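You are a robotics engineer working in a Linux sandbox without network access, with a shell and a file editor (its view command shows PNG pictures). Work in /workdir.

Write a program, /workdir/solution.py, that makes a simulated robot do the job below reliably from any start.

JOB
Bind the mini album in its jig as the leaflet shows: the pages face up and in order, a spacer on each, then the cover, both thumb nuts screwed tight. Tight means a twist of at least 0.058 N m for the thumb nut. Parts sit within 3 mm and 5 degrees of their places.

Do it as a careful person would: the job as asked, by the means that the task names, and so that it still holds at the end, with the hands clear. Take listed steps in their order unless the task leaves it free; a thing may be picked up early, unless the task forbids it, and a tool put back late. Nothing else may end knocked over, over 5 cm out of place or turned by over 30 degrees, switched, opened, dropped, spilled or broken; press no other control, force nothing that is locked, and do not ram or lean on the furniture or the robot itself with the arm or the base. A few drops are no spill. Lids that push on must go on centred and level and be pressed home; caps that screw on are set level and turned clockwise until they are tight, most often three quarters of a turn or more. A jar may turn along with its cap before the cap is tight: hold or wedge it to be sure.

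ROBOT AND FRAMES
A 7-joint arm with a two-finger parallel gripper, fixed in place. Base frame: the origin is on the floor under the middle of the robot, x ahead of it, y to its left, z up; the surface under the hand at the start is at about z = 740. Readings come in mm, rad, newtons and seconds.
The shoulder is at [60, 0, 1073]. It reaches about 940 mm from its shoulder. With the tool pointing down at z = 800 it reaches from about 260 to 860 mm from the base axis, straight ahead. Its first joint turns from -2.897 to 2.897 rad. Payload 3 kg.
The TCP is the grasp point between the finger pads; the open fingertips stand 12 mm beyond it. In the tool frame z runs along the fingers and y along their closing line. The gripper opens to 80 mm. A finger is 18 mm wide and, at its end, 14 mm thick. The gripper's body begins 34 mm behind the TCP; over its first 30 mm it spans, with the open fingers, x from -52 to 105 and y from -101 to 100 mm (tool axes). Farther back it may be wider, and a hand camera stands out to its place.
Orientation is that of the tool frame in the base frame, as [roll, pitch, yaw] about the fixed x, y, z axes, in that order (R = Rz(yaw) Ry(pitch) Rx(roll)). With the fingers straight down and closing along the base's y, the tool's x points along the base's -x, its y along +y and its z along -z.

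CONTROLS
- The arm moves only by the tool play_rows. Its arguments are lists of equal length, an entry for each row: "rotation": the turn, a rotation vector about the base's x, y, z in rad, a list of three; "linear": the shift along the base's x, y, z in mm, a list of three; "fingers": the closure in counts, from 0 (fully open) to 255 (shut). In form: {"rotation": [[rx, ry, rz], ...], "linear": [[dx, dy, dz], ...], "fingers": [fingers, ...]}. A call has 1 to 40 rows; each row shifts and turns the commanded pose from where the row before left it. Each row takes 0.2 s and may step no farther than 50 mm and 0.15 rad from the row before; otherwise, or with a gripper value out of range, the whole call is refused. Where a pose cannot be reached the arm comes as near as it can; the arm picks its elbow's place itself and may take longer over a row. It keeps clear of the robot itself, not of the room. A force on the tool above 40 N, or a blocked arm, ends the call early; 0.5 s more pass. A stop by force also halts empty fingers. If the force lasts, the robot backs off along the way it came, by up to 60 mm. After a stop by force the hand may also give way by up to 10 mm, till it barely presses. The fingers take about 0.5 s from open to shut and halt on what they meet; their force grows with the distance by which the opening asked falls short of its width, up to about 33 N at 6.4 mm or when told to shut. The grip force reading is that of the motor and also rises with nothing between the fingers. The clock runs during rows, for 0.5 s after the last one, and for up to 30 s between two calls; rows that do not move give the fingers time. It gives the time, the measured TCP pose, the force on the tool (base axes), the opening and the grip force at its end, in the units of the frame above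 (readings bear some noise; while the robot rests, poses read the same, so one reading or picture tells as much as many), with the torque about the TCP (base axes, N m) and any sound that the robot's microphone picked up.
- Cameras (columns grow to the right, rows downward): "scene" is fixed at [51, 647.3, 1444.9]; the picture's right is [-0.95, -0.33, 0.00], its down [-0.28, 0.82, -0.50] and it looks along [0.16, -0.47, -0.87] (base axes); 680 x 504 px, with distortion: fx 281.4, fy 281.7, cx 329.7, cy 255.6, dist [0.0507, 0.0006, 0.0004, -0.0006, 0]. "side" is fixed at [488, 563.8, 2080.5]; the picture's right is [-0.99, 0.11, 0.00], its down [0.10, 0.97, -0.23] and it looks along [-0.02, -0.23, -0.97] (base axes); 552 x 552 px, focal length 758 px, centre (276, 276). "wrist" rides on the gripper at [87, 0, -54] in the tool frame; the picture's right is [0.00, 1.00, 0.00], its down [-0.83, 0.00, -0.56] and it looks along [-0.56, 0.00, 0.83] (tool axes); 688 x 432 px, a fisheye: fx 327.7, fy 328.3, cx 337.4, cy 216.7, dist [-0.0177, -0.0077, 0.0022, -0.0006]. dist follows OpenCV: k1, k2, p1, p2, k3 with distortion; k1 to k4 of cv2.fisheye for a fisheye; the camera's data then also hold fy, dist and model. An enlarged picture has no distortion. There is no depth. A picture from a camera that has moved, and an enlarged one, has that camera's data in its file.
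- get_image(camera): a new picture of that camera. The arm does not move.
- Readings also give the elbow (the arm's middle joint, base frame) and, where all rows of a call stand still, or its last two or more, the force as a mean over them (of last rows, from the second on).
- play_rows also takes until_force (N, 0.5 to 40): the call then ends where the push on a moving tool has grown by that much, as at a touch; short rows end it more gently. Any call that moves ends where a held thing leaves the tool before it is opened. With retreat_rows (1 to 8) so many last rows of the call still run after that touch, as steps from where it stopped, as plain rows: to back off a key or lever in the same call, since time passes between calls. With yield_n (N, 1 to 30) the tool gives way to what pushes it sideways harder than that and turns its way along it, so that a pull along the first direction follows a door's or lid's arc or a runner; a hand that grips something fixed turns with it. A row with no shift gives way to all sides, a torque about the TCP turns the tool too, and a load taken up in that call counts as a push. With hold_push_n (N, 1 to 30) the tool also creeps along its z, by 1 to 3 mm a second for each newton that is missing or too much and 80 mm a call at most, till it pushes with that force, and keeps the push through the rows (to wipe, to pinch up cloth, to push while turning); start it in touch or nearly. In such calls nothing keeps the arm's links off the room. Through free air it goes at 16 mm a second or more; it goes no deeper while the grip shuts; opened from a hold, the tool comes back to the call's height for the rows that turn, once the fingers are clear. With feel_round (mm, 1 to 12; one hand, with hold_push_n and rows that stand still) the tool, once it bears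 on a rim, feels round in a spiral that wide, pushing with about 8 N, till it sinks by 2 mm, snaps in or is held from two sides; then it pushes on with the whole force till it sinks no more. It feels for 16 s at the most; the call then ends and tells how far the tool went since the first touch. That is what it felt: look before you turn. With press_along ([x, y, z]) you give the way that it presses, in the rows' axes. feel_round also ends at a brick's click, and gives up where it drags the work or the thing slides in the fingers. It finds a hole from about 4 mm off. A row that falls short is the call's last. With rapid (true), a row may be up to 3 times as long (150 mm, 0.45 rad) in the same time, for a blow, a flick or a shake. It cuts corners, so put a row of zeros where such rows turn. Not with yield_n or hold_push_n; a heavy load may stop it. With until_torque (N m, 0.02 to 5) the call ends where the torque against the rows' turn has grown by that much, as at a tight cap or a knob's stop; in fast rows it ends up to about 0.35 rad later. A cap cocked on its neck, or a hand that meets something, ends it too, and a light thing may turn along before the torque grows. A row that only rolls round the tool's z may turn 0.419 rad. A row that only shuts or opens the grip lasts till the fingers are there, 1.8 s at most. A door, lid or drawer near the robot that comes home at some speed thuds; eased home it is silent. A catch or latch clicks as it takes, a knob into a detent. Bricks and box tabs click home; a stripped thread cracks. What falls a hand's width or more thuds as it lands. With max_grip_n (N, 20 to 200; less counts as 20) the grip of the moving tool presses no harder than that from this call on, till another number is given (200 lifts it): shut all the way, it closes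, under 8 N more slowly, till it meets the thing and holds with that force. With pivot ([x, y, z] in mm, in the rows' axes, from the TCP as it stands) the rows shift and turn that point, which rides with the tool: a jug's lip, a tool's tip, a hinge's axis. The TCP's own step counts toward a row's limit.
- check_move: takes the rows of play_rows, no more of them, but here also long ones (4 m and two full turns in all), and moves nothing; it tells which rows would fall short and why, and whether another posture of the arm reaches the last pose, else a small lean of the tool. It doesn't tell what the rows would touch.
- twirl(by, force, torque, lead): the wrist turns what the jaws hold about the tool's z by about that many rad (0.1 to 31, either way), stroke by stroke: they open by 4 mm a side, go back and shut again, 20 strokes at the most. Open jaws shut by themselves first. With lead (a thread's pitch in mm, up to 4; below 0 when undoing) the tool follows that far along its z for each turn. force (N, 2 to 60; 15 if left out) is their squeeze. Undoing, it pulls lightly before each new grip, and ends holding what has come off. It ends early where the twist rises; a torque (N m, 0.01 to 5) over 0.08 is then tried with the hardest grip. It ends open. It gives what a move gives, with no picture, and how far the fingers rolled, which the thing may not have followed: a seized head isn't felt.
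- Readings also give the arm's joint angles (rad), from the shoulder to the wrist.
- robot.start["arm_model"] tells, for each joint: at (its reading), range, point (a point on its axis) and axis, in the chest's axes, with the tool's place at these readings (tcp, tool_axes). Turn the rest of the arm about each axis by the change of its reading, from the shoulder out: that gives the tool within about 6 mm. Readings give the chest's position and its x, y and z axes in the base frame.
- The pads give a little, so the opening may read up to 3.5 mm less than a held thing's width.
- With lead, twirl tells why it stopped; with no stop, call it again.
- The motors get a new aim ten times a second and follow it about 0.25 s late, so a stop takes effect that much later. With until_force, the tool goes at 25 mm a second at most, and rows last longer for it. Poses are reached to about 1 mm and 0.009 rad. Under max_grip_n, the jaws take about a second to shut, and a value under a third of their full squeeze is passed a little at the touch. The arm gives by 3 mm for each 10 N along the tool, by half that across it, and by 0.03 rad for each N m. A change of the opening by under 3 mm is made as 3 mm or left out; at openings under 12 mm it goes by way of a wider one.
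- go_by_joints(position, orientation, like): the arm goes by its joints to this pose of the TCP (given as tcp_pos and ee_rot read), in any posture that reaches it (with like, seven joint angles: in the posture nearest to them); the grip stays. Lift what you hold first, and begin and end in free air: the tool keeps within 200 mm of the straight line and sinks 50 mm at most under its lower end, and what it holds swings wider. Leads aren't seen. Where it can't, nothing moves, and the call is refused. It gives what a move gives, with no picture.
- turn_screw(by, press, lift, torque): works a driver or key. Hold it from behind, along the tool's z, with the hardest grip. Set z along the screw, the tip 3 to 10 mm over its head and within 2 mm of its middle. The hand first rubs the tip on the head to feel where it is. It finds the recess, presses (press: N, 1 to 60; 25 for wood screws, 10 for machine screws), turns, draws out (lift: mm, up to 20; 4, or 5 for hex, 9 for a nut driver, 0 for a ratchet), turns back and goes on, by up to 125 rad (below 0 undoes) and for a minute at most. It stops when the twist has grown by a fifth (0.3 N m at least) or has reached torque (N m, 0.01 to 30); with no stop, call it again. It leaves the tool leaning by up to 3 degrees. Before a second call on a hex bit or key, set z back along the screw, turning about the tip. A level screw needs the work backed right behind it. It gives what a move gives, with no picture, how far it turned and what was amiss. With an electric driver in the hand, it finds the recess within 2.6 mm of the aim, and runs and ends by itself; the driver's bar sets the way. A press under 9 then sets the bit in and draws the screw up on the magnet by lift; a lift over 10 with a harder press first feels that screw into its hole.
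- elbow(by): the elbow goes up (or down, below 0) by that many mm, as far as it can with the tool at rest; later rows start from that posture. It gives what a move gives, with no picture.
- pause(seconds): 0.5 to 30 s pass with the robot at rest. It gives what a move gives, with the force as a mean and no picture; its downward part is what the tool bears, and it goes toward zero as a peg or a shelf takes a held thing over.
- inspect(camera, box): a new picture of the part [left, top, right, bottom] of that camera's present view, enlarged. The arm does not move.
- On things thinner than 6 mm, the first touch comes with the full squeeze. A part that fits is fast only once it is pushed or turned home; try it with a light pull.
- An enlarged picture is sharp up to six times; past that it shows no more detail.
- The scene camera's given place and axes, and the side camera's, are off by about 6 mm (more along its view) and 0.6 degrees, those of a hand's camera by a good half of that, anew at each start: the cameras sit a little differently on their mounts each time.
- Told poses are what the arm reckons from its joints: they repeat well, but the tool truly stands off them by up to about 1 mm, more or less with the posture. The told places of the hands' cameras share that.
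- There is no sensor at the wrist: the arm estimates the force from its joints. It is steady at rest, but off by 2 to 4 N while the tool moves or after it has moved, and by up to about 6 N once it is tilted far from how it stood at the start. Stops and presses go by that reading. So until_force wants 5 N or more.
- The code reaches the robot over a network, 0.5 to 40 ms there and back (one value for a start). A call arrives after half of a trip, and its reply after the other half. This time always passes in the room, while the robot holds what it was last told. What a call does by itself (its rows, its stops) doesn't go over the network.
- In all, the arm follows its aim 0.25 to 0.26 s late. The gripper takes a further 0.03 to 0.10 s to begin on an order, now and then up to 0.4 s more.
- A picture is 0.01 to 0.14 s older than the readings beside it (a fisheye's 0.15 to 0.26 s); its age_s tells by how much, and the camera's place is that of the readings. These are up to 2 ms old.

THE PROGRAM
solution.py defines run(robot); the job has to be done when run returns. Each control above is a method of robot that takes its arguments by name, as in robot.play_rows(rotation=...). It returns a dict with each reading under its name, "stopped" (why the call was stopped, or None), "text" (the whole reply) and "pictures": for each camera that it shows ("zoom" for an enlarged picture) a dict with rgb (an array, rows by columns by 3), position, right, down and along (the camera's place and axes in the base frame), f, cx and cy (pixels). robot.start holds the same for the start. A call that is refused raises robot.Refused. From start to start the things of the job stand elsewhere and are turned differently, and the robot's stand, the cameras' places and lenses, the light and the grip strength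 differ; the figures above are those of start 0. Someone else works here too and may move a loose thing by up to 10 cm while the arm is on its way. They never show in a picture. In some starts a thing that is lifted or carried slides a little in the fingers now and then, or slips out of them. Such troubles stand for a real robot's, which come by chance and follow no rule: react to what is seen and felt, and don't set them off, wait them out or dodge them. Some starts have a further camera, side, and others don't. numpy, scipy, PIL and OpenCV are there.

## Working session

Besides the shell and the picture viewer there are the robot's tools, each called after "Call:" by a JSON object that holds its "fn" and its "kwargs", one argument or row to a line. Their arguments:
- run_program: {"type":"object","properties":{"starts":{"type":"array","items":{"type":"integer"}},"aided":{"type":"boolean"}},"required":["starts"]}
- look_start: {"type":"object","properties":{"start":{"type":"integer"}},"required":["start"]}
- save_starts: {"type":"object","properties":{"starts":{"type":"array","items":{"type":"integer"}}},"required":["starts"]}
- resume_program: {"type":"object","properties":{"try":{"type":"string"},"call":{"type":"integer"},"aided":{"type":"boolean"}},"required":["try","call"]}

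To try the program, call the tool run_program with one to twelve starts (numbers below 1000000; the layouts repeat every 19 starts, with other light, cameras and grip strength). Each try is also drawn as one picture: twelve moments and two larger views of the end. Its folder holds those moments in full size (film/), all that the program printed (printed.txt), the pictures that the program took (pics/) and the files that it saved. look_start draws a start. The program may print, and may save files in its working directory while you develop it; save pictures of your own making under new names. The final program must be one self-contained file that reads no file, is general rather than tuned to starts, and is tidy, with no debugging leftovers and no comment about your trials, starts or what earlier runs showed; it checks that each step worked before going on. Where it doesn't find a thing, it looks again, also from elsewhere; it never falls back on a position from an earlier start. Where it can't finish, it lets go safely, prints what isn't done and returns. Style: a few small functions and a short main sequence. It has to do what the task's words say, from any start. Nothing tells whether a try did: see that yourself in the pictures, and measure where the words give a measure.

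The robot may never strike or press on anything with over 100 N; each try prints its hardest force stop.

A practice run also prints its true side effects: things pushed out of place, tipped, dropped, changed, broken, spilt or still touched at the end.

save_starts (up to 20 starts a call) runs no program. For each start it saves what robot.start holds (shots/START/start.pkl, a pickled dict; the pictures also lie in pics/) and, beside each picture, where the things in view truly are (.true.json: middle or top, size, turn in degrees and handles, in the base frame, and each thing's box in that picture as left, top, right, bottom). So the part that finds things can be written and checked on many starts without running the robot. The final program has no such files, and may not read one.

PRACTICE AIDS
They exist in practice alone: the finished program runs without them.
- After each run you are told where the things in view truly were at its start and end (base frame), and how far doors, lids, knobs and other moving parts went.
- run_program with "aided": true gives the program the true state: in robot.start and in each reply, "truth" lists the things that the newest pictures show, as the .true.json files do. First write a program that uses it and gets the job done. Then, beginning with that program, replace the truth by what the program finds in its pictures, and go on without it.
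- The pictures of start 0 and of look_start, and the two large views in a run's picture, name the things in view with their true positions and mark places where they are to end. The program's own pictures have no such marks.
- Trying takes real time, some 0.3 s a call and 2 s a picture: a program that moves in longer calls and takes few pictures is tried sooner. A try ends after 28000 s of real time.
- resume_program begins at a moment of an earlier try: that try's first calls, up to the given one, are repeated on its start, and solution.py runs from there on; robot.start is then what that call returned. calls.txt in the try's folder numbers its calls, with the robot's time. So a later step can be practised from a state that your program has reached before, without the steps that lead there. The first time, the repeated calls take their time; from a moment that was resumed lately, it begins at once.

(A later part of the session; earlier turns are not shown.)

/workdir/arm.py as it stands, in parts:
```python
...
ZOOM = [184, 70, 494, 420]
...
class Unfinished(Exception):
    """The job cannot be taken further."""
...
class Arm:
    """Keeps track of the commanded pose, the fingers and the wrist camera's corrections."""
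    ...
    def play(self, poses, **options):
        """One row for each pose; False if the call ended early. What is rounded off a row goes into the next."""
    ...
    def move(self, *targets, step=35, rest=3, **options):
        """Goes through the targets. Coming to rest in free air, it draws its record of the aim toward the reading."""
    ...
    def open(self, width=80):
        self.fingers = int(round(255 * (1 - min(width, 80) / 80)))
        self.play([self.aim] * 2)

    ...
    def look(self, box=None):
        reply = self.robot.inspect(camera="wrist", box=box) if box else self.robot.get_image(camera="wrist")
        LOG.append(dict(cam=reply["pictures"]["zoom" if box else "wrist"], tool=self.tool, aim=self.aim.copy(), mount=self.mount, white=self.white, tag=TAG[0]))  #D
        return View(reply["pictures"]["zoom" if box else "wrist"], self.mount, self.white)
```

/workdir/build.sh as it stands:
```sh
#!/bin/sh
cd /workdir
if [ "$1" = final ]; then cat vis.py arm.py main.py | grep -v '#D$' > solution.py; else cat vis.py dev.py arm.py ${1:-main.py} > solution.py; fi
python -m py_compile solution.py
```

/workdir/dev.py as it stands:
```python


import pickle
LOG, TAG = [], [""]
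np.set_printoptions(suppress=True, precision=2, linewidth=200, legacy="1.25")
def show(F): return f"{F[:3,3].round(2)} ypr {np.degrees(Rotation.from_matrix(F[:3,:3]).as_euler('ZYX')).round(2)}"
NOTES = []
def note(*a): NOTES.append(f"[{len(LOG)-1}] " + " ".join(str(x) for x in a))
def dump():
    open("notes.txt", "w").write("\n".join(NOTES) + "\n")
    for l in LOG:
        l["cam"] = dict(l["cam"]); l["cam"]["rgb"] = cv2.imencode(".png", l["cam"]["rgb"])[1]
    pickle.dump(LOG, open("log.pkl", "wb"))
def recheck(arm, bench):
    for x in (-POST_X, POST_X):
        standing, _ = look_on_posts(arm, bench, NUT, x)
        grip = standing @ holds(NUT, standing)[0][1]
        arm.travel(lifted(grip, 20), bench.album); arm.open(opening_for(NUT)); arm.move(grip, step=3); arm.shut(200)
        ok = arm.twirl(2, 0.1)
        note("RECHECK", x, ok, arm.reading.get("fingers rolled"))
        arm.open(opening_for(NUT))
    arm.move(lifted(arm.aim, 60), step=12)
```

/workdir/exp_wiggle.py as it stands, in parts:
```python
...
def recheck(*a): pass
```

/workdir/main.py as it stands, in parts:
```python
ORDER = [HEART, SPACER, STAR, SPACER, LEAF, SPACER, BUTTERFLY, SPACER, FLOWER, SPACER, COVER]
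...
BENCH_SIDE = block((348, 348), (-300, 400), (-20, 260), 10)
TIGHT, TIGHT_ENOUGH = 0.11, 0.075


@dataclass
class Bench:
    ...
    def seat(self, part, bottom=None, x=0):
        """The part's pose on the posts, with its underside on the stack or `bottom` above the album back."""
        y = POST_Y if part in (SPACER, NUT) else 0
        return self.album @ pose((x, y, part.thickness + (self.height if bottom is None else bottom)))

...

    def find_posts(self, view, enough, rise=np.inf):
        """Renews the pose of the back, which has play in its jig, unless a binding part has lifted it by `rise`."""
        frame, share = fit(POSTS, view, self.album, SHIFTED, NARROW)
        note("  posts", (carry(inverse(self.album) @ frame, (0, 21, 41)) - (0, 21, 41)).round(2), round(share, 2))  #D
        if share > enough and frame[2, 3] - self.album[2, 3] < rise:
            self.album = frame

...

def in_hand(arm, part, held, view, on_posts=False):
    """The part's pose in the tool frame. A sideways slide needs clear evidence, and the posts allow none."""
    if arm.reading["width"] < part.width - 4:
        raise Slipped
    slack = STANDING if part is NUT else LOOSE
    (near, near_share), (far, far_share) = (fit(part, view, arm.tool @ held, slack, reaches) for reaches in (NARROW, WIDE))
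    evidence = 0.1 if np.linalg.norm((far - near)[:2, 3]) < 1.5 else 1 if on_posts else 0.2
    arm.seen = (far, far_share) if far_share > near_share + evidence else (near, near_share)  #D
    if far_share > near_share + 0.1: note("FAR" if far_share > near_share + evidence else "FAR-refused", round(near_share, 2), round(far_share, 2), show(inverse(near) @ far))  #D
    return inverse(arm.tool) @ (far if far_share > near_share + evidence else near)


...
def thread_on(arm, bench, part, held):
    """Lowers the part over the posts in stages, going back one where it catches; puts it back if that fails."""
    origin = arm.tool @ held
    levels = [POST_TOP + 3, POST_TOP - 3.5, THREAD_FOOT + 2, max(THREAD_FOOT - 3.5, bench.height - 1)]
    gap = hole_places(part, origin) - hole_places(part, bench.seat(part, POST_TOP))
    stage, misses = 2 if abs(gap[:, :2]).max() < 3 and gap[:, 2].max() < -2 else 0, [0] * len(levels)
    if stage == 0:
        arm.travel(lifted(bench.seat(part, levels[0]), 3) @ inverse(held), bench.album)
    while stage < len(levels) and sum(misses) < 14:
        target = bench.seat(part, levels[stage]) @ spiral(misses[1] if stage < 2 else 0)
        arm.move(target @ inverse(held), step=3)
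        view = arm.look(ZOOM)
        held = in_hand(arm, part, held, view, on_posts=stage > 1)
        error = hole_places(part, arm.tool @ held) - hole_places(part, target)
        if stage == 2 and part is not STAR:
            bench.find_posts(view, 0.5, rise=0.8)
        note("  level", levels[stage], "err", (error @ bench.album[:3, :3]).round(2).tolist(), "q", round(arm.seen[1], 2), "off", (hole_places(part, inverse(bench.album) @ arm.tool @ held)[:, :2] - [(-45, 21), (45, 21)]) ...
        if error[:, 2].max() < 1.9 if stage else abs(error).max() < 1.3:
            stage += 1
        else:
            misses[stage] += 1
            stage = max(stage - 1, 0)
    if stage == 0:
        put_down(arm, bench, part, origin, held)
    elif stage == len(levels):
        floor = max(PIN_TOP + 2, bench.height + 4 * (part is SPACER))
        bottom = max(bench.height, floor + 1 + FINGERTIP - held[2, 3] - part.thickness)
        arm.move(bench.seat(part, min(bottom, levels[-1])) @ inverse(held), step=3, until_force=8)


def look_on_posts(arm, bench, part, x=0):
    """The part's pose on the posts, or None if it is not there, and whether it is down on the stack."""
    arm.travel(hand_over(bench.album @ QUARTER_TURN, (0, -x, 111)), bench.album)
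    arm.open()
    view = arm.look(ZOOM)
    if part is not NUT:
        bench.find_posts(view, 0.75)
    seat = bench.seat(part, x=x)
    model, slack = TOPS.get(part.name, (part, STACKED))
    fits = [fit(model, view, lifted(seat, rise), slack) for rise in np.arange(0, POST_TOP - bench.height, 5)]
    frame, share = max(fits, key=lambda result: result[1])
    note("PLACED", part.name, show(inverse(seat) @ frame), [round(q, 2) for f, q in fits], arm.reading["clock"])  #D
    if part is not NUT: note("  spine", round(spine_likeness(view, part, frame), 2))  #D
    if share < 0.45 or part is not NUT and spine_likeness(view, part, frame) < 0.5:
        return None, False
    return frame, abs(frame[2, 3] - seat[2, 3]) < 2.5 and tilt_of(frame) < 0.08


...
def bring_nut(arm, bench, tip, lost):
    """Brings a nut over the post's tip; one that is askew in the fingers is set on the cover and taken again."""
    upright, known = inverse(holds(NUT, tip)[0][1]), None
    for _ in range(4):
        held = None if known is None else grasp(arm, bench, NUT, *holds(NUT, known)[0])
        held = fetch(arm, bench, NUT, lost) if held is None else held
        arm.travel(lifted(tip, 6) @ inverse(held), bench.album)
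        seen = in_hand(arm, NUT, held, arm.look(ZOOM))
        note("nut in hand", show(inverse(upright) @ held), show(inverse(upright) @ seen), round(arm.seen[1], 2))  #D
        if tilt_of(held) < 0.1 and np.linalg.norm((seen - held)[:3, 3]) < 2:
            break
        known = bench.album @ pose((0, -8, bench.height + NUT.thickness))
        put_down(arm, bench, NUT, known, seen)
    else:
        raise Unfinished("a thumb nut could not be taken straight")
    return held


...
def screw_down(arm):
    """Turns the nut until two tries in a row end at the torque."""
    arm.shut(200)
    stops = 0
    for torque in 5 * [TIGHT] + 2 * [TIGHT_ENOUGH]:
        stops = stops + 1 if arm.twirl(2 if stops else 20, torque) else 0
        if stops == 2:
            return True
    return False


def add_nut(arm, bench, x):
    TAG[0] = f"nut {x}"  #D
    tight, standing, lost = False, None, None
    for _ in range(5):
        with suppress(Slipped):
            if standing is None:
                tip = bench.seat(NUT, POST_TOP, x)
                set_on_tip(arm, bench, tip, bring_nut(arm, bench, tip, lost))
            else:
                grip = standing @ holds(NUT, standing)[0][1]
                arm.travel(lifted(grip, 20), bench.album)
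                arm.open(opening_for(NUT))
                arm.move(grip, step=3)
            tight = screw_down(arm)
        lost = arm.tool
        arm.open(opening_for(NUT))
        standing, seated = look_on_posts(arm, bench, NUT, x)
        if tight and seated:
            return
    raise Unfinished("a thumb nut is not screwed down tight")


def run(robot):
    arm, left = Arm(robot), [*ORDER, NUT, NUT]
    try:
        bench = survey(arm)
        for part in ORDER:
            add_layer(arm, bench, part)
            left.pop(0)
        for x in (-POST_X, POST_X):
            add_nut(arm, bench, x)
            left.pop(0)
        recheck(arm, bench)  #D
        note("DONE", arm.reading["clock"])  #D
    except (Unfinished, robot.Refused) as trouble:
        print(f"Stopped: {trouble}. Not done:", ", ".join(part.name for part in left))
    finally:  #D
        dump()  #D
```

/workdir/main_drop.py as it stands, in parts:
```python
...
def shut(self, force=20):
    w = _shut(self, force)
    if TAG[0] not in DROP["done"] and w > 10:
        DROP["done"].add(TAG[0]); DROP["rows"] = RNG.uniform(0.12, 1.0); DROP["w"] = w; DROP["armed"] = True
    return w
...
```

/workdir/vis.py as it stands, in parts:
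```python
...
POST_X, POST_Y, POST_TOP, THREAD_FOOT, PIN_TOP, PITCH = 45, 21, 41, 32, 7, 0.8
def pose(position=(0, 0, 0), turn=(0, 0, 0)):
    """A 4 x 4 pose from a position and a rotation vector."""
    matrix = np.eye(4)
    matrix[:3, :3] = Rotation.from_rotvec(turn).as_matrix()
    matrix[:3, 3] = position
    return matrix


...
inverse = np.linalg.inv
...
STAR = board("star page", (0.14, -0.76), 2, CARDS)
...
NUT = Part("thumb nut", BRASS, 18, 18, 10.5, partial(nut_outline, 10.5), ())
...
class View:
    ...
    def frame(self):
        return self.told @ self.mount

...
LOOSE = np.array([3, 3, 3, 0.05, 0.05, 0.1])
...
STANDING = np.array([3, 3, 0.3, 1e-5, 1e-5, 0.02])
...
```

```bash
cd /workdir && cp main.py main_v025.py && python - <<'EOF'
s=open('main.py').read()
def rep(a,b):
    global s
    assert s.count(a)==1,(a,s.count(a))
    s=s.replace(a,b)
rep('''    def find_posts(self, view, enough, rise=np.inf):
        """Renews the pose of the back, which has play in its jig, unless a binding part has lifted it by `rise`."""
''','''    def find_posts(self, view):
        """The album back has play in its jig, so its pose is renewed where a view shows the posts well."""
''')
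rep("        if share > enough and frame[2, 3] - self.album[2, 3] < rise:\n","        if share > 0.75:\n")
rep("bench.find_posts(view, 0.75)","bench.find_posts(view)")
rep('''        arm.move(target @ inverse(held), step=3)
        view = arm.look(ZOOM)
        held = in_hand(arm, part, held, view, on_posts=stage > 1)
''','''        if stage == 3:
            arm.play([target @ offset @ inverse(held) for offset in HELIX])
        arm.move(target @ inverse(held), step=3)
        held = in_hand(arm, part, held, on_posts=stage > 1)
''')
rep('''        if stage == 2 and part is not STAR:
            bench.find_posts(view, 0.5, rise=0.8)
''','')
rep("def in_hand(arm, part, held, view, on_posts=False):","def in_hand(arm, part, held, on_posts=False):")
rep("    slack = STANDING if part is NUT else LOOSE\n    (near,","    view, slack = arm.look(ZOOM), STANDING if part is NUT else LOOSE\n    (near,")
rep("seen = in_hand(arm, NUT, held, arm.look(ZOOM))","seen = in_hand(arm, NUT, held)")
rep("TIGHT, TIGHT_ENOUGH = 0.11, 0.075\n","""TIGHT, TIGHT_ENOUGH = 0.11, 0.075
# Below their threads the posts are wider; a part that circles on its way down finds its way over that step.
HELIX = [pose((1.5 * np.cos(angle), 1.5 * np.sin(angle), 4 - angle / 1.5 / np.pi)) for angle in np.arange(25) * np.pi / 4]
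""")
rep("abs(frame[2, 3] - seat[2, 3]) < 2.5 and","-3.5 < frame[2, 3] - seat[2, 3] < 2.5 and")
rep('''    """Turns the nut until two tries in a row end at the torque."""
    arm.shut(200)
    stops = 0
''','''    """Turns the nut until two tries in a row end at the torque; gives how far it turned, or None if they never do."""
    arm.shut(200)
    stops = turned = 0
''')
rep('''        if stops == 2:
            return True
    return False
''','''        turned += arm.reading["fingers rolled"]
        if stops == 2:
            return turned
    return None
''')
rep('''def add_nut(arm, bench, x):
    TAG[0] = f"nut {x}"  #D
    tight, standing, lost = False, None, None
''','''def add_nut(arm, bench, x, standing=None):
    """Screws a nut down on the post at x, fetching one unless it is `standing` there; gives how far it turned."""
    TAG[0] = f"nut {x}"  #D
    turned = lost = None
''')
rep("            tight = screw_down(arm)\n","            turned = screw_down(arm)\n")
rep('''        if tight and seated:
            return
    raise Unfinished("a thumb nut is not screwed down tight")
''','''        if seated and turned is not None:
            return turned
    raise Unfinished("a thumb nut is not screwed down tight")


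def even_up(arm, bench):
    """Tightening one nut eases the other, so they are tightened in turn until one no longer moves."""
    for x in 4 * (-POST_X, POST_X):
        if add_nut(arm, bench, x, bench.seat(NUT, x=x)) < 0.15:
            return
    raise Unfinished("the thumb nuts do not stay tight")
''')
rep('''    arm, left = Arm(robot), [*ORDER, NUT, NUT]
''','''    arm, left = Arm(robot), [part.name for part in (*ORDER, NUT, NUT)] + ["last tightening of both nuts"]
''')
rep("        recheck(arm, bench)  #D\n","        even_up(arm, bench)\n        recheck(arm, bench)  #D\n")
rep('''", ".join(part.name for part in left))''','''", ".join(left))''')
open('main.py','w').write(s)
EOF
./build.sh; grep -n "fingers rolled" runs/025_start95/calls.txt | head -2
```

```text
(no output)
```

Call:
{"fn": "run_program", "kwargs": {
  "starts": [114,117,118,119,122,124,125,126,128,129,131,132]
}}

```text
start 114: the program ran to its end; ended at 1108 s after 409 calls; force stops 0; side effects: none; picture: runs/027_start114/film.png
truly, at the start (base frame, mm): heart page middle [331.0, 414.0, 755.0], turned -29.0 degrees; spacer strip middle [408.0, 176.0, 754.0], turned -37.0 degrees; star page middle [570.0, 105.0, 755.0], turned -64.0 degrees; spacer strip middle [428.0, 204.0, 754.0], turned -37.0 degrees; leaf page middle [285.0, 337.0, 755.0], turned -32.0 degrees; spacer strip middle [449.0, 231.0, 754.0], turned -37.0 degrees; butterfly page middle [726.0, 193.0, 755.0], turned -58.0 degrees; spacer strip middle [469.0, 258.0, 754.0], turned -37.0 degrees; flower page middle [377.0, 491.0, 755.0], turned -33.0 degrees; spacer strip middle [489.0, 285.0, 754.0], turned -37.0 degrees; album cover middle [648.0, 149.0, 753.0], turned -60.0 degrees; thumb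 nut middle [436.0, 554.0, 746.0], turned 18.0 degrees; thumb nut middle [597.0, 430.0, 746.0], turned 108.0 degrees; spacer rest middle [449.0, 231.0, 746.0], turned -37.0 degrees; page rest middle [648.0, 149.0, 746.0], turned -61.0 degrees; album back middle [559.0, 329.0, 778.0], turned -45.0 degrees
truly, at the end (base frame, mm): heart page middle [559.0, 328.0, 762.0], turned -45.0 degrees; spacer strip middle [574.0, 343.0, 763.0], turned -45.0 degrees; star page middle [559.0, 328.0, 768.0], turned -45.0 degrees; spacer strip middle [574.0, 343.0, 769.0], turned -45.0 degrees; leaf page middle [559.0, 328.0, 774.0], turned -45.0 degrees; spacer strip middle [574.0, 343.0, 775.0], turned -45.0 degrees; butterfly page middle [559.0, 329.0, 780.0], turned -45.0 degrees; spacer strip middle [574.0, 343.0, 781.0], turned -45.0 degrees; flower page middle [560.0, 328.0, 785.0], turned -45.0 degrees; spacer strip middle [574.0, 343.0, 786.0], turned -45.0 degrees; album cover middle [559.0, 329.0, 790.0], turned -45.0 degrees; thumb nut middle [606.0, 311.0, 797.0], turned -141.0 degrees; thumb nut middle [542.0, 375.0, 797.0], turned -48.0 degrees; album back middle [559.0, 328.0, 778.0], turned -45.0 degrees; page rest middle [648.0, 149.0, 746.0], turned -61.0 degrees; spacer rest middle [449.0, 231.0, 746.0], turned -37.0 degrees

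start 117: the program ran to its end; ended at 1014 s after 375 calls; force stops 0; side effects: none; picture: runs/027_start117/film.png
truly, at the start (base frame, mm): heart page middle [-13.0, 483.0, 755.0], turned 13.0 degrees; spacer strip middle [180.0, 317.0, 754.0], turned -17.0 degrees; star page middle [411.0, 399.0, 755.0], turned -12.0 degrees; spacer strip middle [190.0, 350.0, 754.0], turned -17.0 degrees; leaf page middle [4.0, 395.0, 755.0], turned 10.0 degrees; spacer strip middle [200.0, 382.0, 754.0], turned -17.0 degrees; butterfly page middle [439.0, 577.0, 755.0], turned -6.0 degrees; spacer strip middle [210.0, 415.0, 754.0], turned -17.0 degrees; flower page middle [-30.0, 572.0, 755.0], turned 9.0 degrees; spacer strip middle [219.0, 448.0, 754.0], turned -17.0 degrees; album cover middle [425.0, 488.0, 753.0], turned -8.0 degrees; thumb nut middle [106.0, 447.0, 746.0], turned 7.0 degrees; thumb nut middle [230.0, 586.0, 746.0], turned -69.0 degrees; page rest middle [425.0, 488.0, 746.0], turned -9.0 degrees; spacer rest middle [200.0, 382.0, 746.0], turned -17.0 degrees
truly, at the end (base frame, mm): heart page middle [214.0, 528.0, 762.0], turned 1.0 degrees; spacer strip middle [213.0, 549.0, 763.0], turned 1.0 degrees; star page middle [213.0, 528.0, 768.0], turned 1.0 degrees; spacer strip middle [213.0, 549.0, 769.0], turned 0.0 degrees; leaf page middle [214.0, 528.0, 774.0], turned 1.0 degrees; spacer strip middle [213.0, 549.0, 775.0], turned 1.0 degrees; butterfly page middle [214.0, 528.0, 780.0], turned 1.0 degrees; spacer strip middle [213.0, 549.0, 781.0], turned 0.0 degrees; flower page middle [213.0, 528.0, 785.0], turned 0.0 degrees; spacer strip middle [213.0, 549.0, 786.0], turned 0.0 degrees; album cover middle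 [214.0, 528.0, 790.0], turned 1.0 degrees; thumb nut middle [258.0, 549.0, 797.0], turned -151.0 degrees; thumb nut middle [168.0, 549.0, 797.0], turned 133.0 degrees; album back middle [213.0, 528.0, 778.0], turned 0.0 degrees; spacer rest middle [200.0, 382.0, 746.0], turned -17.0 degrees; page rest middle [425.0, 488.0, 746.0], turned -9.0 degrees

start 118: the program ran to its end; ended at 1202 s after 462 calls; force stops 0; side effects: none; picture: runs/027_start118/film.png
truly, at the start (base frame, mm): heart page middle [333.0, 427.0, 755.0], turned -39.0 degrees; spacer strip middle [375.0, 146.0, 754.0], turned -26.0 degrees; star page middle [584.0, 44.0, 755.0], turned -57.0 degrees; spacer strip middle [390.0, 177.0, 754.0], turned -26.0 degrees; leaf page middle [275.0, 359.0, 755.0], turned -42.0 degrees; spacer strip middle [405.0, 207.0, 754.0], turned -26.0 degrees; butterfly page middle [729.0, 151.0, 755.0], turned -51.0 degrees; spacer strip middle [420.0, 238.0, 754.0], turned -26.0 degrees; flower page middle [392.0, 495.0, 755.0], turned -43.0 degrees; spacer strip middle [435.0, 268.0, 754.0], turned -26.0 degrees; album cover middle [656.0, 98.0, 753.0], turned -53.0 degrees; thumb nut middle [656.0, 275.0, 746.0], turned -68.0 degrees; thumb nut middle [500.0, 120.0, 746.0], turned 55.0 degrees; page rest middle [656.0, 98.0, 746.0], turned -54.0 degrees; spacer rest middle [405.0, 207.0, 746.0], turned -26.0 degrees; album back middle [524.0, 293.0, 778.0], turned -45.0 degrees
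truly, at the end (base frame, mm): heart page middle [524.0, 293.0, 762.0], turned -45.0 degrees; spacer strip middle [538.0, 308.0, 763.0], turned -45.0 degrees; star page middle [524.0, 293.0, 768.0], turned -45.0 degrees; spacer strip middle [538.0, 308.0, 769.0], turned -45.0 degrees; leaf page middle [523.0, 293.0, 774.0], turned -45.0 degrees; spacer strip middle [538.0, 308.0, 775.0], turned -45.0 degrees; butterfly page middle [523.0, 293.0, 780.0], turned -45.0 degrees; spacer strip middle [538.0, 308.0, 786.0], turned -45.0 degrees; flower page middle [523.0, 293.0, 785.0], turned -45.0 degrees; spacer strip middle [538.0, 308.0, 781.0], turned -45.0 degrees; album cover middle [523.0, 293.0, 790.0], turned -45.0 degrees; thumb nut middle [570.0, 277.0, 797.0], turned 135.0 degrees; thumb nut middle [507.0, 340.0, 797.0], turned -66.0 degrees; album back middle [524.0, 293.0, 778.0], turned -45.0 degrees; spacer rest middle [405.0, 207.0, 746.0], turned -26.0 degrees; page rest middle [656.0, 98.0, 746.0], turned -54.0 degrees

start 119: the program ran to its end; ended at 1132 s after 441 calls; force stops 0; side effects: none; picture: runs/027_start119/film.png
truly, at the start (base frame, mm): heart page middle [218.0, 456.0, 755.0], turned -44.0 degrees; spacer strip middle [319.0, 201.0, 754.0], turned -32.0 degrees; star page middle [496.0, 78.0, 755.0], turned -43.0 degrees; spacer strip middle [337.0, 230.0, 754.0], turned -32.0 degrees; leaf page middle [154.0, 393.0, 755.0], turned -47.0 degrees; spacer strip middle [355.0, 259.0, 754.0], turned -32.0 degrees; butterfly page middle [612.0, 216.0, 755.0], turned -37.0 degrees; spacer strip middle [373.0, 287.0, 754.0], turned -32.0 degrees; flower page middle [283.0, 519.0, 755.0], turned -48.0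 degrees; spacer strip middle [392.0, 316.0, 754.0], turned -32.0 degrees; album cover middle [554.0, 147.0, 753.0], turned -39.0 degrees; thumb nut middle [455.0, 451.0, 746.0], turned -90.0 degrees; thumb nut middle [540.0, 373.0, 746.0], turned -166.0 degrees; page rest middle [218.0, 456.0, 746.0], turned -46.0 degrees; spacer rest middle [355.0, 259.0, 746.0], turned -32.0 degrees; album back middle [453.0, 364.0, 778.0], turned -45.0 degrees
truly, at the end (base frame, mm): heart page middle [453.0, 364.0, 762.0], turned -45.0 degrees; spacer strip middle [468.0, 379.0, 763.0], turned -45.0 degrees; star page middle [453.0, 364.0, 768.0], turned -45.0 degrees; spacer strip middle [468.0, 379.0, 781.0], turned -45.0 degrees; leaf page middle [453.0, 364.0, 774.0], turned -45.0 degrees; spacer strip middle [468.0, 379.0, 769.0], turned -45.0 degrees; butterfly page middle [453.0, 364.0, 780.0], turned -45.0 degrees; spacer strip middle [468.0, 379.0, 775.0], turned -45.0 degrees; flower page middle [453.0, 364.0, 785.0], turned -45.0 degrees; spacer strip middle [468.0, 379.0, 786.0], turned -45.0 degrees; album cover middle [453.0, 364.0, 790.0], turned -45.0 degrees; thumb nut middle [500.0, 347.0, 797.0], turned 109.0 degrees; thumb nut middle [436.0, 410.0, 797.0], turned 40.0 degrees; album back middle [453.0, 364.0, 778.0], turned -45.0 degrees; spacer rest middle [355.0, 259.0, 746.0], turned -32.0 degrees; page rest middle [554.0, 147.0, 746.0], turned -40.0 degrees

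start 122: the program ran to its end; ended at 1029 s after 399 calls; force stops 0; side effects: none; picture: runs/027_start122/film.png
truly, at the start (base frame, mm): heart page middle [441.0, 444.0, 755.0], turned -35.0 degrees; spacer strip middle [502.0, 153.0, 754.0], turned -23.0 degrees; star page middle [636.0, 36.0, 755.0], turned -56.0 degrees; spacer strip middle [515.0, 185.0, 754.0], turned -23.0 degrees; leaf page middle [388.0, 372.0, 755.0], turned -38.0 degrees; spacer strip middle [528.0, 216.0, 754.0], turned -23.0 degrees; butterfly page middle [779.0, 146.0, 755.0], turned -50.0 degrees; spacer strip middle [542.0, 247.0, 754.0], turned -23.0 degrees; flower page middle [495.0, 516.0, 755.0], turned -39.0 degrees; spacer strip middle [555.0, 279.0, 754.0], turned -23.0 degrees; album cover middle [708.0, 91.0, 753.0], turned -52.0 degrees; thumb nut middle [739.0, 359.0, 746.0], turned -83.0 degrees; thumb nut middle [824.0, 221.0, 746.0], turned -60.0 degrees; page rest middle [708.0, 91.0, 746.0], turned -53.0 degrees; spacer rest middle [528.0, 216.0, 746.0], turned -23.0 degrees
truly, at the end (base frame, mm): heart page middle [630.0, 329.0, 762.0], turned -45.0 degrees; spacer strip middle [645.0, 343.0, 769.0], turned -45.0 degrees; star page middle [630.0, 329.0, 768.0], turned -45.0 degrees; spacer strip middle [644.0, 344.0, 781.0], turned -45.0 degrees; leaf page middle [630.0, 329.0, 774.0], turned -45.0 degrees; spacer strip middle [645.0, 343.0, 786.0], turned -45.0 degrees; butterfly page middle [630.0, 329.0, 780.0], turned -45.0 degrees; spacer strip middle [645.0, 344.0, 763.0], turned -44.0 degrees; flower page middle [629.0, 329.0, 785.0], turned -45.0 degrees; spacer strip middle [644.0, 344.0, 775.0], turned -45.0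 degrees; album cover middle [630.0, 328.0, 790.0], turned -45.0 degrees; thumb nut middle [613.0, 375.0, 797.0], turned 137.0 degrees; thumb nut middle [677.0, 312.0, 797.0], turned -162.0 degrees; album back middle [630.0, 329.0, 778.0], turned -45.0 degrees; spacer rest middle [528.0, 216.0, 746.0], turned -23.0 degrees; page rest middle [708.0, 91.0, 746.0], turned -53.0 degrees

start 124: the program ran to its end; ended at 994 s after 371 calls; force stops 0; side effects: none; picture: runs/027_start124/film.png
truly, at the start (base frame, mm): heart page middle [444.0, 59.0, 755.0], turned -93.0 degrees; spacer strip middle [298.0, -128.0, 754.0], turned -93.0 degrees; star page middle [369.0, -379.0, 755.0], turned -90.0 degrees; spacer strip middle [332.0, -130.0, 754.0], turned -93.0 degrees; leaf page middle [354.0, 67.0, 755.0], turned -96.0 degrees; spacer strip middle [366.0, -132.0, 754.0], turned -93.0 degrees; butterfly page middle [548.0, -371.0, 755.0], turned -84.0 degrees; spacer strip middle [400.0, -134.0, 754.0], turned -93.0 degrees; flower page middle [533.0, 51.0, 755.0], turned -97.0 degrees; spacer strip middle [434.0, -136.0, 754.0], turned -93.0 degrees; album cover middle [458.0, -375.0, 753.0], turned -86.0 degrees; thumb nut middle [680.0, 111.0, 746.0], turned -61.0 degrees; thumb nut middle [620.0, -68.0, 746.0], turned 85.0 degrees; spacer rest middle [366.0, -132.0, 746.0], turned -93.0 degrees; album back middle [528.0, -163.0, 778.0], turned -90.0 degrees; page rest middle [458.0, -375.0, 746.0], turned -87.0 degrees
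truly, at the end (base frame, mm): heart page middle [528.0, -163.0, 762.0], turned -90.0 degrees; spacer strip middle [548.0, -163.0, 775.0], turned -90.0 degrees; star page middle [527.0, -163.0, 768.0], turned -90.0 degrees; spacer strip middle [549.0, -163.0, 781.0], turned -90.0 degrees; leaf page middle [528.0, -163.0, 774.0], turned -90.0 degrees; spacer strip middle [549.0, -163.0, 786.0], turned -90.0 degrees; butterfly page middle [528.0, -163.0, 780.0], turned -90.0 degrees; spacer strip middle [548.0, -163.0, 763.0], turned -90.0 degrees; flower page middle [528.0, -163.0, 785.0], turned -90.0 degrees; spacer strip middle [548.0, -163.0, 769.0], turned -90.0 degrees; album cover middle [528.0, -163.0, 790.0], turned -90.0 degrees; thumb nut middle [549.0, -208.0, 797.0], turned -155.0 degrees; thumb nut middle [549.0, -118.0, 797.0], turned -100.0 degrees; album back middle [528.0, -163.0, 778.0], turned -90.0 degrees; page rest middle [458.0, -375.0, 746.0], turned -87.0 degrees; spacer rest middle [366.0, -132.0, 746.0], turned -93.0 degrees

start 125: the program ran to its end; ended at 1053 s after 386 calls; force stops 0; side effects: none; picture: runs/027_start125/film.png
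truly, at the start (base frame, mm): heart page middle [408.0, 21.0, 755.0], turned -81.0 degrees; spacer strip middle [313.0, -175.0, 754.0], turned -82.0 degrees; star page middle [320.0, -450.0, 755.0], turned -87.0 degrees; spacer strip middle [347.0, -170.0, 754.0], turned -82.0 degrees; leaf page middle [319.0, 10.0, 755.0], turned -84.0 degrees; spacer strip middle [380.0, -166.0, 754.0], turned -82.0 degrees; butterfly page middle [499.0, -430.0, 755.0], turned -81.0 degrees; spacer strip middle [414.0, -161.0, 754.0], turned -82.0 degrees; flower page middle [497.0, 31.0, 755.0], turned -85.0 degrees; spacer strip middle [448.0, -157.0, 754.0], turned -82.0 degrees; album cover middle [410.0, -440.0, 753.0], turned -83.0 degrees; thumb nut middle [617.0, -266.0, 746.0], turned 136.0 degrees; thumb nut middle [461.0, -276.0, 746.0], turned -70.0 degrees; page rest middle [410.0, -440.0, 746.0], turned -84.0 degrees
truly, at the end (base frame, mm): heart page middle [527.0, -213.0, 762.0], turned -90.0 degrees; spacer strip middle [549.0, -213.0, 763.0], turned -90.0 degrees; star page middle [527.0, -213.0, 768.0], turned -90.0 degrees; spacer strip middle [549.0, -213.0, 769.0], turned -90.0 degrees; leaf page middle [528.0, -213.0, 774.0], turned -90.0 degrees; spacer strip middle [548.0, -213.0, 775.0], turned -90.0 degrees; butterfly page middle [528.0, -214.0, 780.0], turned -90.0 degrees; spacer strip middle [548.0, -213.0, 781.0], turned -90.0 degrees; flower page middle [527.0, -213.0, 785.0], turned -90.0 degrees; spacer strip middle [548.0, -213.0, 786.0], turned -90.0 degrees; album cover middle [527.0, -213.0, 790.0], turned -90.0 degrees; thumb nut middle [549.0, -168.0, 797.0], turned -6.0 degrees; thumb nut middle [549.0, -258.0, 797.0], turned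 131.0 degrees; album back middle [528.0, -213.0, 778.0], turned -90.0 degrees; spacer rest middle [380.0, -166.0, 746.0], turned -82.0 degrees; leaflet middle [790.0, -258.0, 873.0], turned -102.0 degrees

start 126: the program ran to its end; ended at 1032 s after 383 calls; force stops 0; side effects: none; picture: runs/027_start126/film.png
truly, at the start (base frame, mm): heart page middle [244.0, 491.0, 755.0], turned -43.0 degrees; spacer strip middle [359.0, 151.0, 754.0], turned -22.0 degrees; star page middle [495.0, 59.0, 755.0], turned -47.0 degrees; spacer strip middle [371.0, 183.0, 754.0], turned -22.0 degrees; leaf page middle [180.0, 427.0, 755.0], turned -46.0 degrees; spacer strip middle [384.0, 214.0, 754.0], turned -22.0 degrees; butterfly page middle [620.0, 188.0, 755.0], turned -41.0 degrees; spacer strip middle [396.0, 246.0, 754.0], turned -22.0 degrees; flower page middle [307.0, 555.0, 755.0], turned -47.0 degrees; spacer strip middle [409.0, 278.0, 754.0], turned -22.0 degrees; album cover middle [558.0, 124.0, 753.0], turned -43.0 degrees; thumb nut middle [486.0, 470.0, 746.0], turned -115.0 degrees; thumb nut middle [711.0, 389.0, 746.0], turned -80.0 degrees; album back middle [453.0, 364.0, 778.0], turned -45.0 degrees; spacer rest middle [384.0, 214.0, 746.0], turned -22.0 degrees; page rest middle [558.0, 124.0, 746.0], turned -44.0 degrees
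truly, at the end (base frame, mm): heart page middle [454.0, 364.0, 762.0], turned -45.0 degrees; spacer strip middle [468.0, 378.0, 769.0], turned -45.0 degrees; star page middle [454.0, 364.0, 768.0], turned -45.0 degrees; spacer strip middle [468.0, 378.0, 763.0], turned -45.0 degrees; leaf page middle [454.0, 364.0, 774.0], turned -44.0 degrees; spacer strip middle [468.0, 379.0, 786.0], turned -45.0 degrees; butterfly page middle [454.0, 364.0, 780.0], turned -45.0 degrees; spacer strip middle [468.0, 379.0, 781.0], turned -45.0 degrees; flower page middle [454.0, 364.0, 785.0], turned -45.0 degrees; spacer strip middle [468.0, 379.0, 775.0], turned -45.0 degrees; album cover middle [454.0, 364.0, 790.0], turned -45.0 degrees; thumb nut middle [436.0, 410.0, 797.0], turned 86.0 degrees; thumb nut middle [500.0, 347.0, 797.0], turned 55.0 degrees; album back middle [453.0, 364.0, 778.0], turned -45.0 degrees; spacer rest middle [384.0, 214.0, 746.0], turned -22.0 degrees; leaflet middle [560.0, 592.0, 873.0], turned -48.0 degrees

start 128: the program ran to its end; ended at 1102 s after 413 calls; force stops 0; side effects: none; picture: runs/027_start128/film.png
truly, at the start (base frame, mm): heart page middle [387.0, 378.0, 755.0], turned -44.0 degrees; spacer strip middle [368.0, 148.0, 754.0], turned -56.0 degrees; star page middle [639.0, 22.0, 755.0], turned -47.0 degrees; spacer strip middle [396.0, 167.0, 754.0], turned -56.0 degrees; leaf page middle [322.0, 315.0, 755.0], turned -47.0 degrees; spacer strip middle [424.0, 186.0, 754.0], turned -56.0 degrees; butterfly page middle [764.0, 151.0, 755.0], turned -41.0 degrees; spacer strip middle [452.0, 205.0, 754.0], turned -56.0 degrees; flower page middle [451.0, 440.0, 755.0], turned -48.0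 degrees; spacer strip middle [480.0, 225.0, 754.0], turned -56.0 degrees; album cover middle [702.0, 86.0, 753.0], turned -43.0 degrees; thumb nut middle [245.0, 379.0, 746.0], turned -103.0 degrees; thumb nut middle [540.0, 110.0, 746.0], turned 158.0 degrees; page rest middle [387.0, 378.0, 746.0], turned -46.0 degrees; spacer rest middle [424.0, 186.0, 746.0], turned -56.0 degrees
truly, at the end (base frame, mm): heart page middle [559.0, 258.0, 762.0], turned -45.0 degrees; spacer strip middle [574.0, 273.0, 763.0], turned -45.0 degrees; star page middle [559.0, 258.0, 768.0], turned -45.0 degrees; spacer strip middle [574.0, 273.0, 769.0], turned -45.0 degrees; leaf page middle [559.0, 258.0, 774.0], turned -45.0 degrees; spacer strip middle [574.0, 273.0, 775.0], turned -45.0 degrees; butterfly page middle [559.0, 258.0, 780.0], turned -45.0 degrees; spacer strip middle [574.0, 273.0, 781.0], turned -45.0 degrees; flower page middle [559.0, 259.0, 785.0], turned -45.0 degrees; spacer strip middle [574.0, 273.0, 786.0], turned -45.0 degrees; album cover middle [559.0, 258.0, 790.0], turned -45.0 degrees; thumb nut middle [542.0, 305.0, 797.0], turned 98.0 degrees; thumb nut middle [606.0, 241.0, 797.0], turned -4.0 degrees; album back middle [559.0, 258.0, 778.0], turned -45.0 degrees; page rest middle [702.0, 86.0, 746.0], turned -44.0 degrees; spacer rest middle [424.0, 186.0, 746.0], turned -56.0 degrees

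start 129: the program ran to its end; ended at 127 s after 85 calls; force stops 0; side effects: none; picture: runs/027_start129/film.png
truly, at the start (base frame, mm): heart page middle [383.0, -209.0, 755.0], turned -139.0 degrees; spacer strip middle [174.0, -274.0, 754.0], turned -127.0 degrees; star page middle [10.0, -488.0, 755.0], turned -141.0 degrees; spacer strip middle [202.0, -295.0, 754.0], turned -127.0 degrees; leaf page middle [326.0, -140.0, 755.0], turned -142.0 degrees; spacer strip middle [229.0, -315.0, 754.0], turned -127.0 degrees; butterfly page middle [131.0, -621.0, 755.0], turned -135.0 degrees; spacer strip middle [256.0, -336.0, 754.0], turned -127.0 degrees; flower page middle [440.0, -279.0, 755.0], turned -143.0 degrees; spacer strip middle [283.0, -357.0, 754.0], turned -127.0 degrees; album cover middle [71.0, -554.0, 753.0], turned -137.0 degrees; thumb nut middle [307.0, -540.0, 746.0], turned -48.0 degrees; thumb nut middle [106.0, -351.0, 746.0], turned 149.0 degrees; page rest middle [383.0, -209.0, 746.0], turned -141.0 degrees; spacer rest middle [229.0, -315.0, 746.0], turned -127.0 degrees; album back middle [293.0, -453.0, 778.0], turned -135.0 degrees
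truly, at the end (base frame, mm): heart page middle [293.0, -453.0, 762.0], turned -135.0 degrees; spacer strip middle [174.0, -274.0, 754.0], turned -127.0 degrees; star page middle [10.0, -488.0, 755.0], turned -141.0 degrees; spacer strip middle [202.0, -295.0, 754.0], turned -127.0 degrees; leaf page middle [326.0, -140.0, 755.0], turned -142.0 degrees; spacer strip middle [229.0, -315.0, 754.0], turned -127.0 degrees; butterfly page middle [131.0, -621.0, 755.0], turned -135.0 degrees; spacer strip middle [256.0, -336.0, 754.0], turned -127.0 degrees; flower page middle [440.0, -279.0, 755.0], turned -143.0 degrees; spacer strip middle [283.0, -357.0, 754.0], turned -127.0 degrees; album cover middle [71.0, -554.0, 753.0], turned -137.0 degrees; thumb nut middle [307.0, -540.0, 746.0], turned -48.0 degrees; thumb nut middle [106.0, -351.0, 746.0], turned 149.0 degrees; spacer rest middle [229.0, -315.0, 746.0], turned -127.0 degrees; album back middle [293.0, -453.0, 778.0], turned -135.0 degrees; page rest middle [383.0, -209.0, 746.0], turned -141.0 degrees
Stopped: no spacer strip could be found and taken. Not done: spacer strip, star page, spacer strip, leaf page, spacer strip, butterfly page, spacer strip, flower page, spacer strip, album cover, thumb nut, thumb nut, last tightening of both nuts

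start 131: the program ran to its end; ended at 1030 s after 381 calls; force stops 0; side effects: none; picture: runs/027_start131/film.png
truly, at the start (base frame, mm): heart page middle [378.0, 542.0, 755.0], turned -52.0 degrees; spacer strip middle [408.0, 242.0, 754.0], turned -42.0 degrees; star page middle [595.0, 122.0, 755.0], turned -47.0 degrees; spacer strip middle [431.0, 267.0, 754.0], turned -42.0 degrees; leaf page middle [305.0, 489.0, 755.0], turned -55.0 degrees; spacer strip middle [454.0, 293.0, 754.0], turned -42.0 degrees; butterfly page middle [720.0, 252.0, 755.0], turned -41.0 degrees; spacer strip middle [476.0, 318.0, 754.0], turned -42.0 degrees; flower page middle [451.0, 595.0, 755.0], turned -56.0 degrees; spacer strip middle [499.0, 343.0, 754.0], turned -42.0 degrees; album cover middle [658.0, 187.0, 753.0], turned -43.0 degrees; thumb nut middle [528.0, 519.0, 746.0], turned -30.0 degrees; thumb nut middle [458.0, 446.0, 746.0], turned -109.0 degrees; spacer rest middle [454.0, 293.0, 746.0], turned -42.0 degrees; page rest middle [378.0, 542.0, 746.0], turned -54.0 degrees; album back middle [559.0, 400.0, 778.0], turned -45.0 degrees
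truly, at the end (base frame, mm): heart page middle [560.0, 400.0, 762.0], turned -45.0 degrees; spacer strip middle [574.0, 415.0, 763.0], turned -45.0 degrees; star page middle [560.0, 400.0, 768.0], turned -45.0 degrees; spacer strip middle [574.0, 414.0, 781.0], turned -45.0 degrees; leaf page middle [560.0, 400.0, 774.0], turned -45.0 degrees; spacer strip middle [574.0, 414.0, 786.0], turned -45.0 degrees; butterfly page middle [560.0, 400.0, 780.0], turned -45.0 degrees; spacer strip middle [574.0, 414.0, 769.0], turned -45.0 degrees; flower page middle [560.0, 399.0, 785.0], turned -45.0 degrees; spacer strip middle [574.0, 414.0, 775.0], turned -45.0 degrees; album cover middle [559.0, 399.0, 790.0], turned -45.0 degrees; thumb nut middle [542.0, 446.0, 797.0], turned 143.0 degrees; thumb nut middle [606.0, 383.0, 797.0], turned 149.0 degrees; album back middle [559.0, 400.0, 778.0], turned -45.0 degrees; spacer rest middle [454.0, 293.0, 746.0], turned -42.0 degrees; page rest middle [658.0, 187.0, 746.0], turned -44.0 degrees

start 132: the program ran to its end; ended at 957 s after 365 calls; force stops 0; side effects: none; picture: runs/027_start132/film.png
truly, at the start (base frame, mm): heart page middle [382.0, 455.0, 755.0], turned -56.0 degrees; spacer strip middle [421.0, 144.0, 754.0], turned -41.0 degrees; star page middle [590.0, 36.0, 755.0], turned -53.0 degrees; spacer strip middle [444.0, 170.0, 754.0], turned -41.0 degrees; leaf page middle [306.0, 407.0, 755.0], turned -59.0 degrees; spacer strip middle [466.0, 195.0, 754.0], turned -41.0 degrees; butterfly page middle [729.0, 151.0, 755.0], turned -47.0 degrees; spacer strip middle [489.0, 221.0, 754.0], turned -41.0 degrees; flower page middle [458.0, 502.0, 755.0], turned -60.0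 degrees; spacer strip middle [511.0, 246.0, 754.0], turned -41.0 degrees; album cover middle [660.0, 93.0, 753.0], turned -49.0 degrees; thumb nut middle [619.0, 402.0, 746.0], turned 36.0 degrees; thumb nut middle [782.0, 210.0, 746.0], turned -19.0 degrees; page rest middle [660.0, 93.0, 746.0], turned -50.0 degrees; spacer rest middle [466.0, 195.0, 746.0], turned -41.0 degrees
truly, at the end (base frame, mm): heart page middle [559.0, 329.0, 762.0], turned -45.0 degrees; spacer strip middle [574.0, 343.0, 769.0], turned -45.0 degrees; star page middle [559.0, 328.0, 768.0], turned -45.0 degrees; spacer strip middle [574.0, 343.0, 786.0], turned -45.0 degrees; leaf page middle [560.0, 328.0, 774.0], turned -45.0 degrees; spacer strip middle [574.0, 343.0, 781.0], turned -45.0 degrees; butterfly page middle [559.0, 328.0, 780.0], turned -45.0 degrees; spacer strip middle [574.0, 343.0, 763.0], turned -45.0 degrees; flower page middle [560.0, 328.0, 785.0], turned -45.0 degrees; spacer strip middle [574.0, 343.0, 775.0], turned -45.0 degrees; album cover middle [559.0, 328.0, 790.0], turned -45.0 degrees; thumb nut middle [606.0, 311.0, 797.0], turned -125.0 degrees; thumb nut middle [542.0, 375.0, 797.0], turned -61.0 degrees; album back middle [559.0, 328.0, 778.0], turned -45.0 degrees; leaflet middle [735.0, 491.0, 873.0], turned -41.0 degrees; spacer rest middle [466.0, 195.0, 746.0], turned -41.0 degrees
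```

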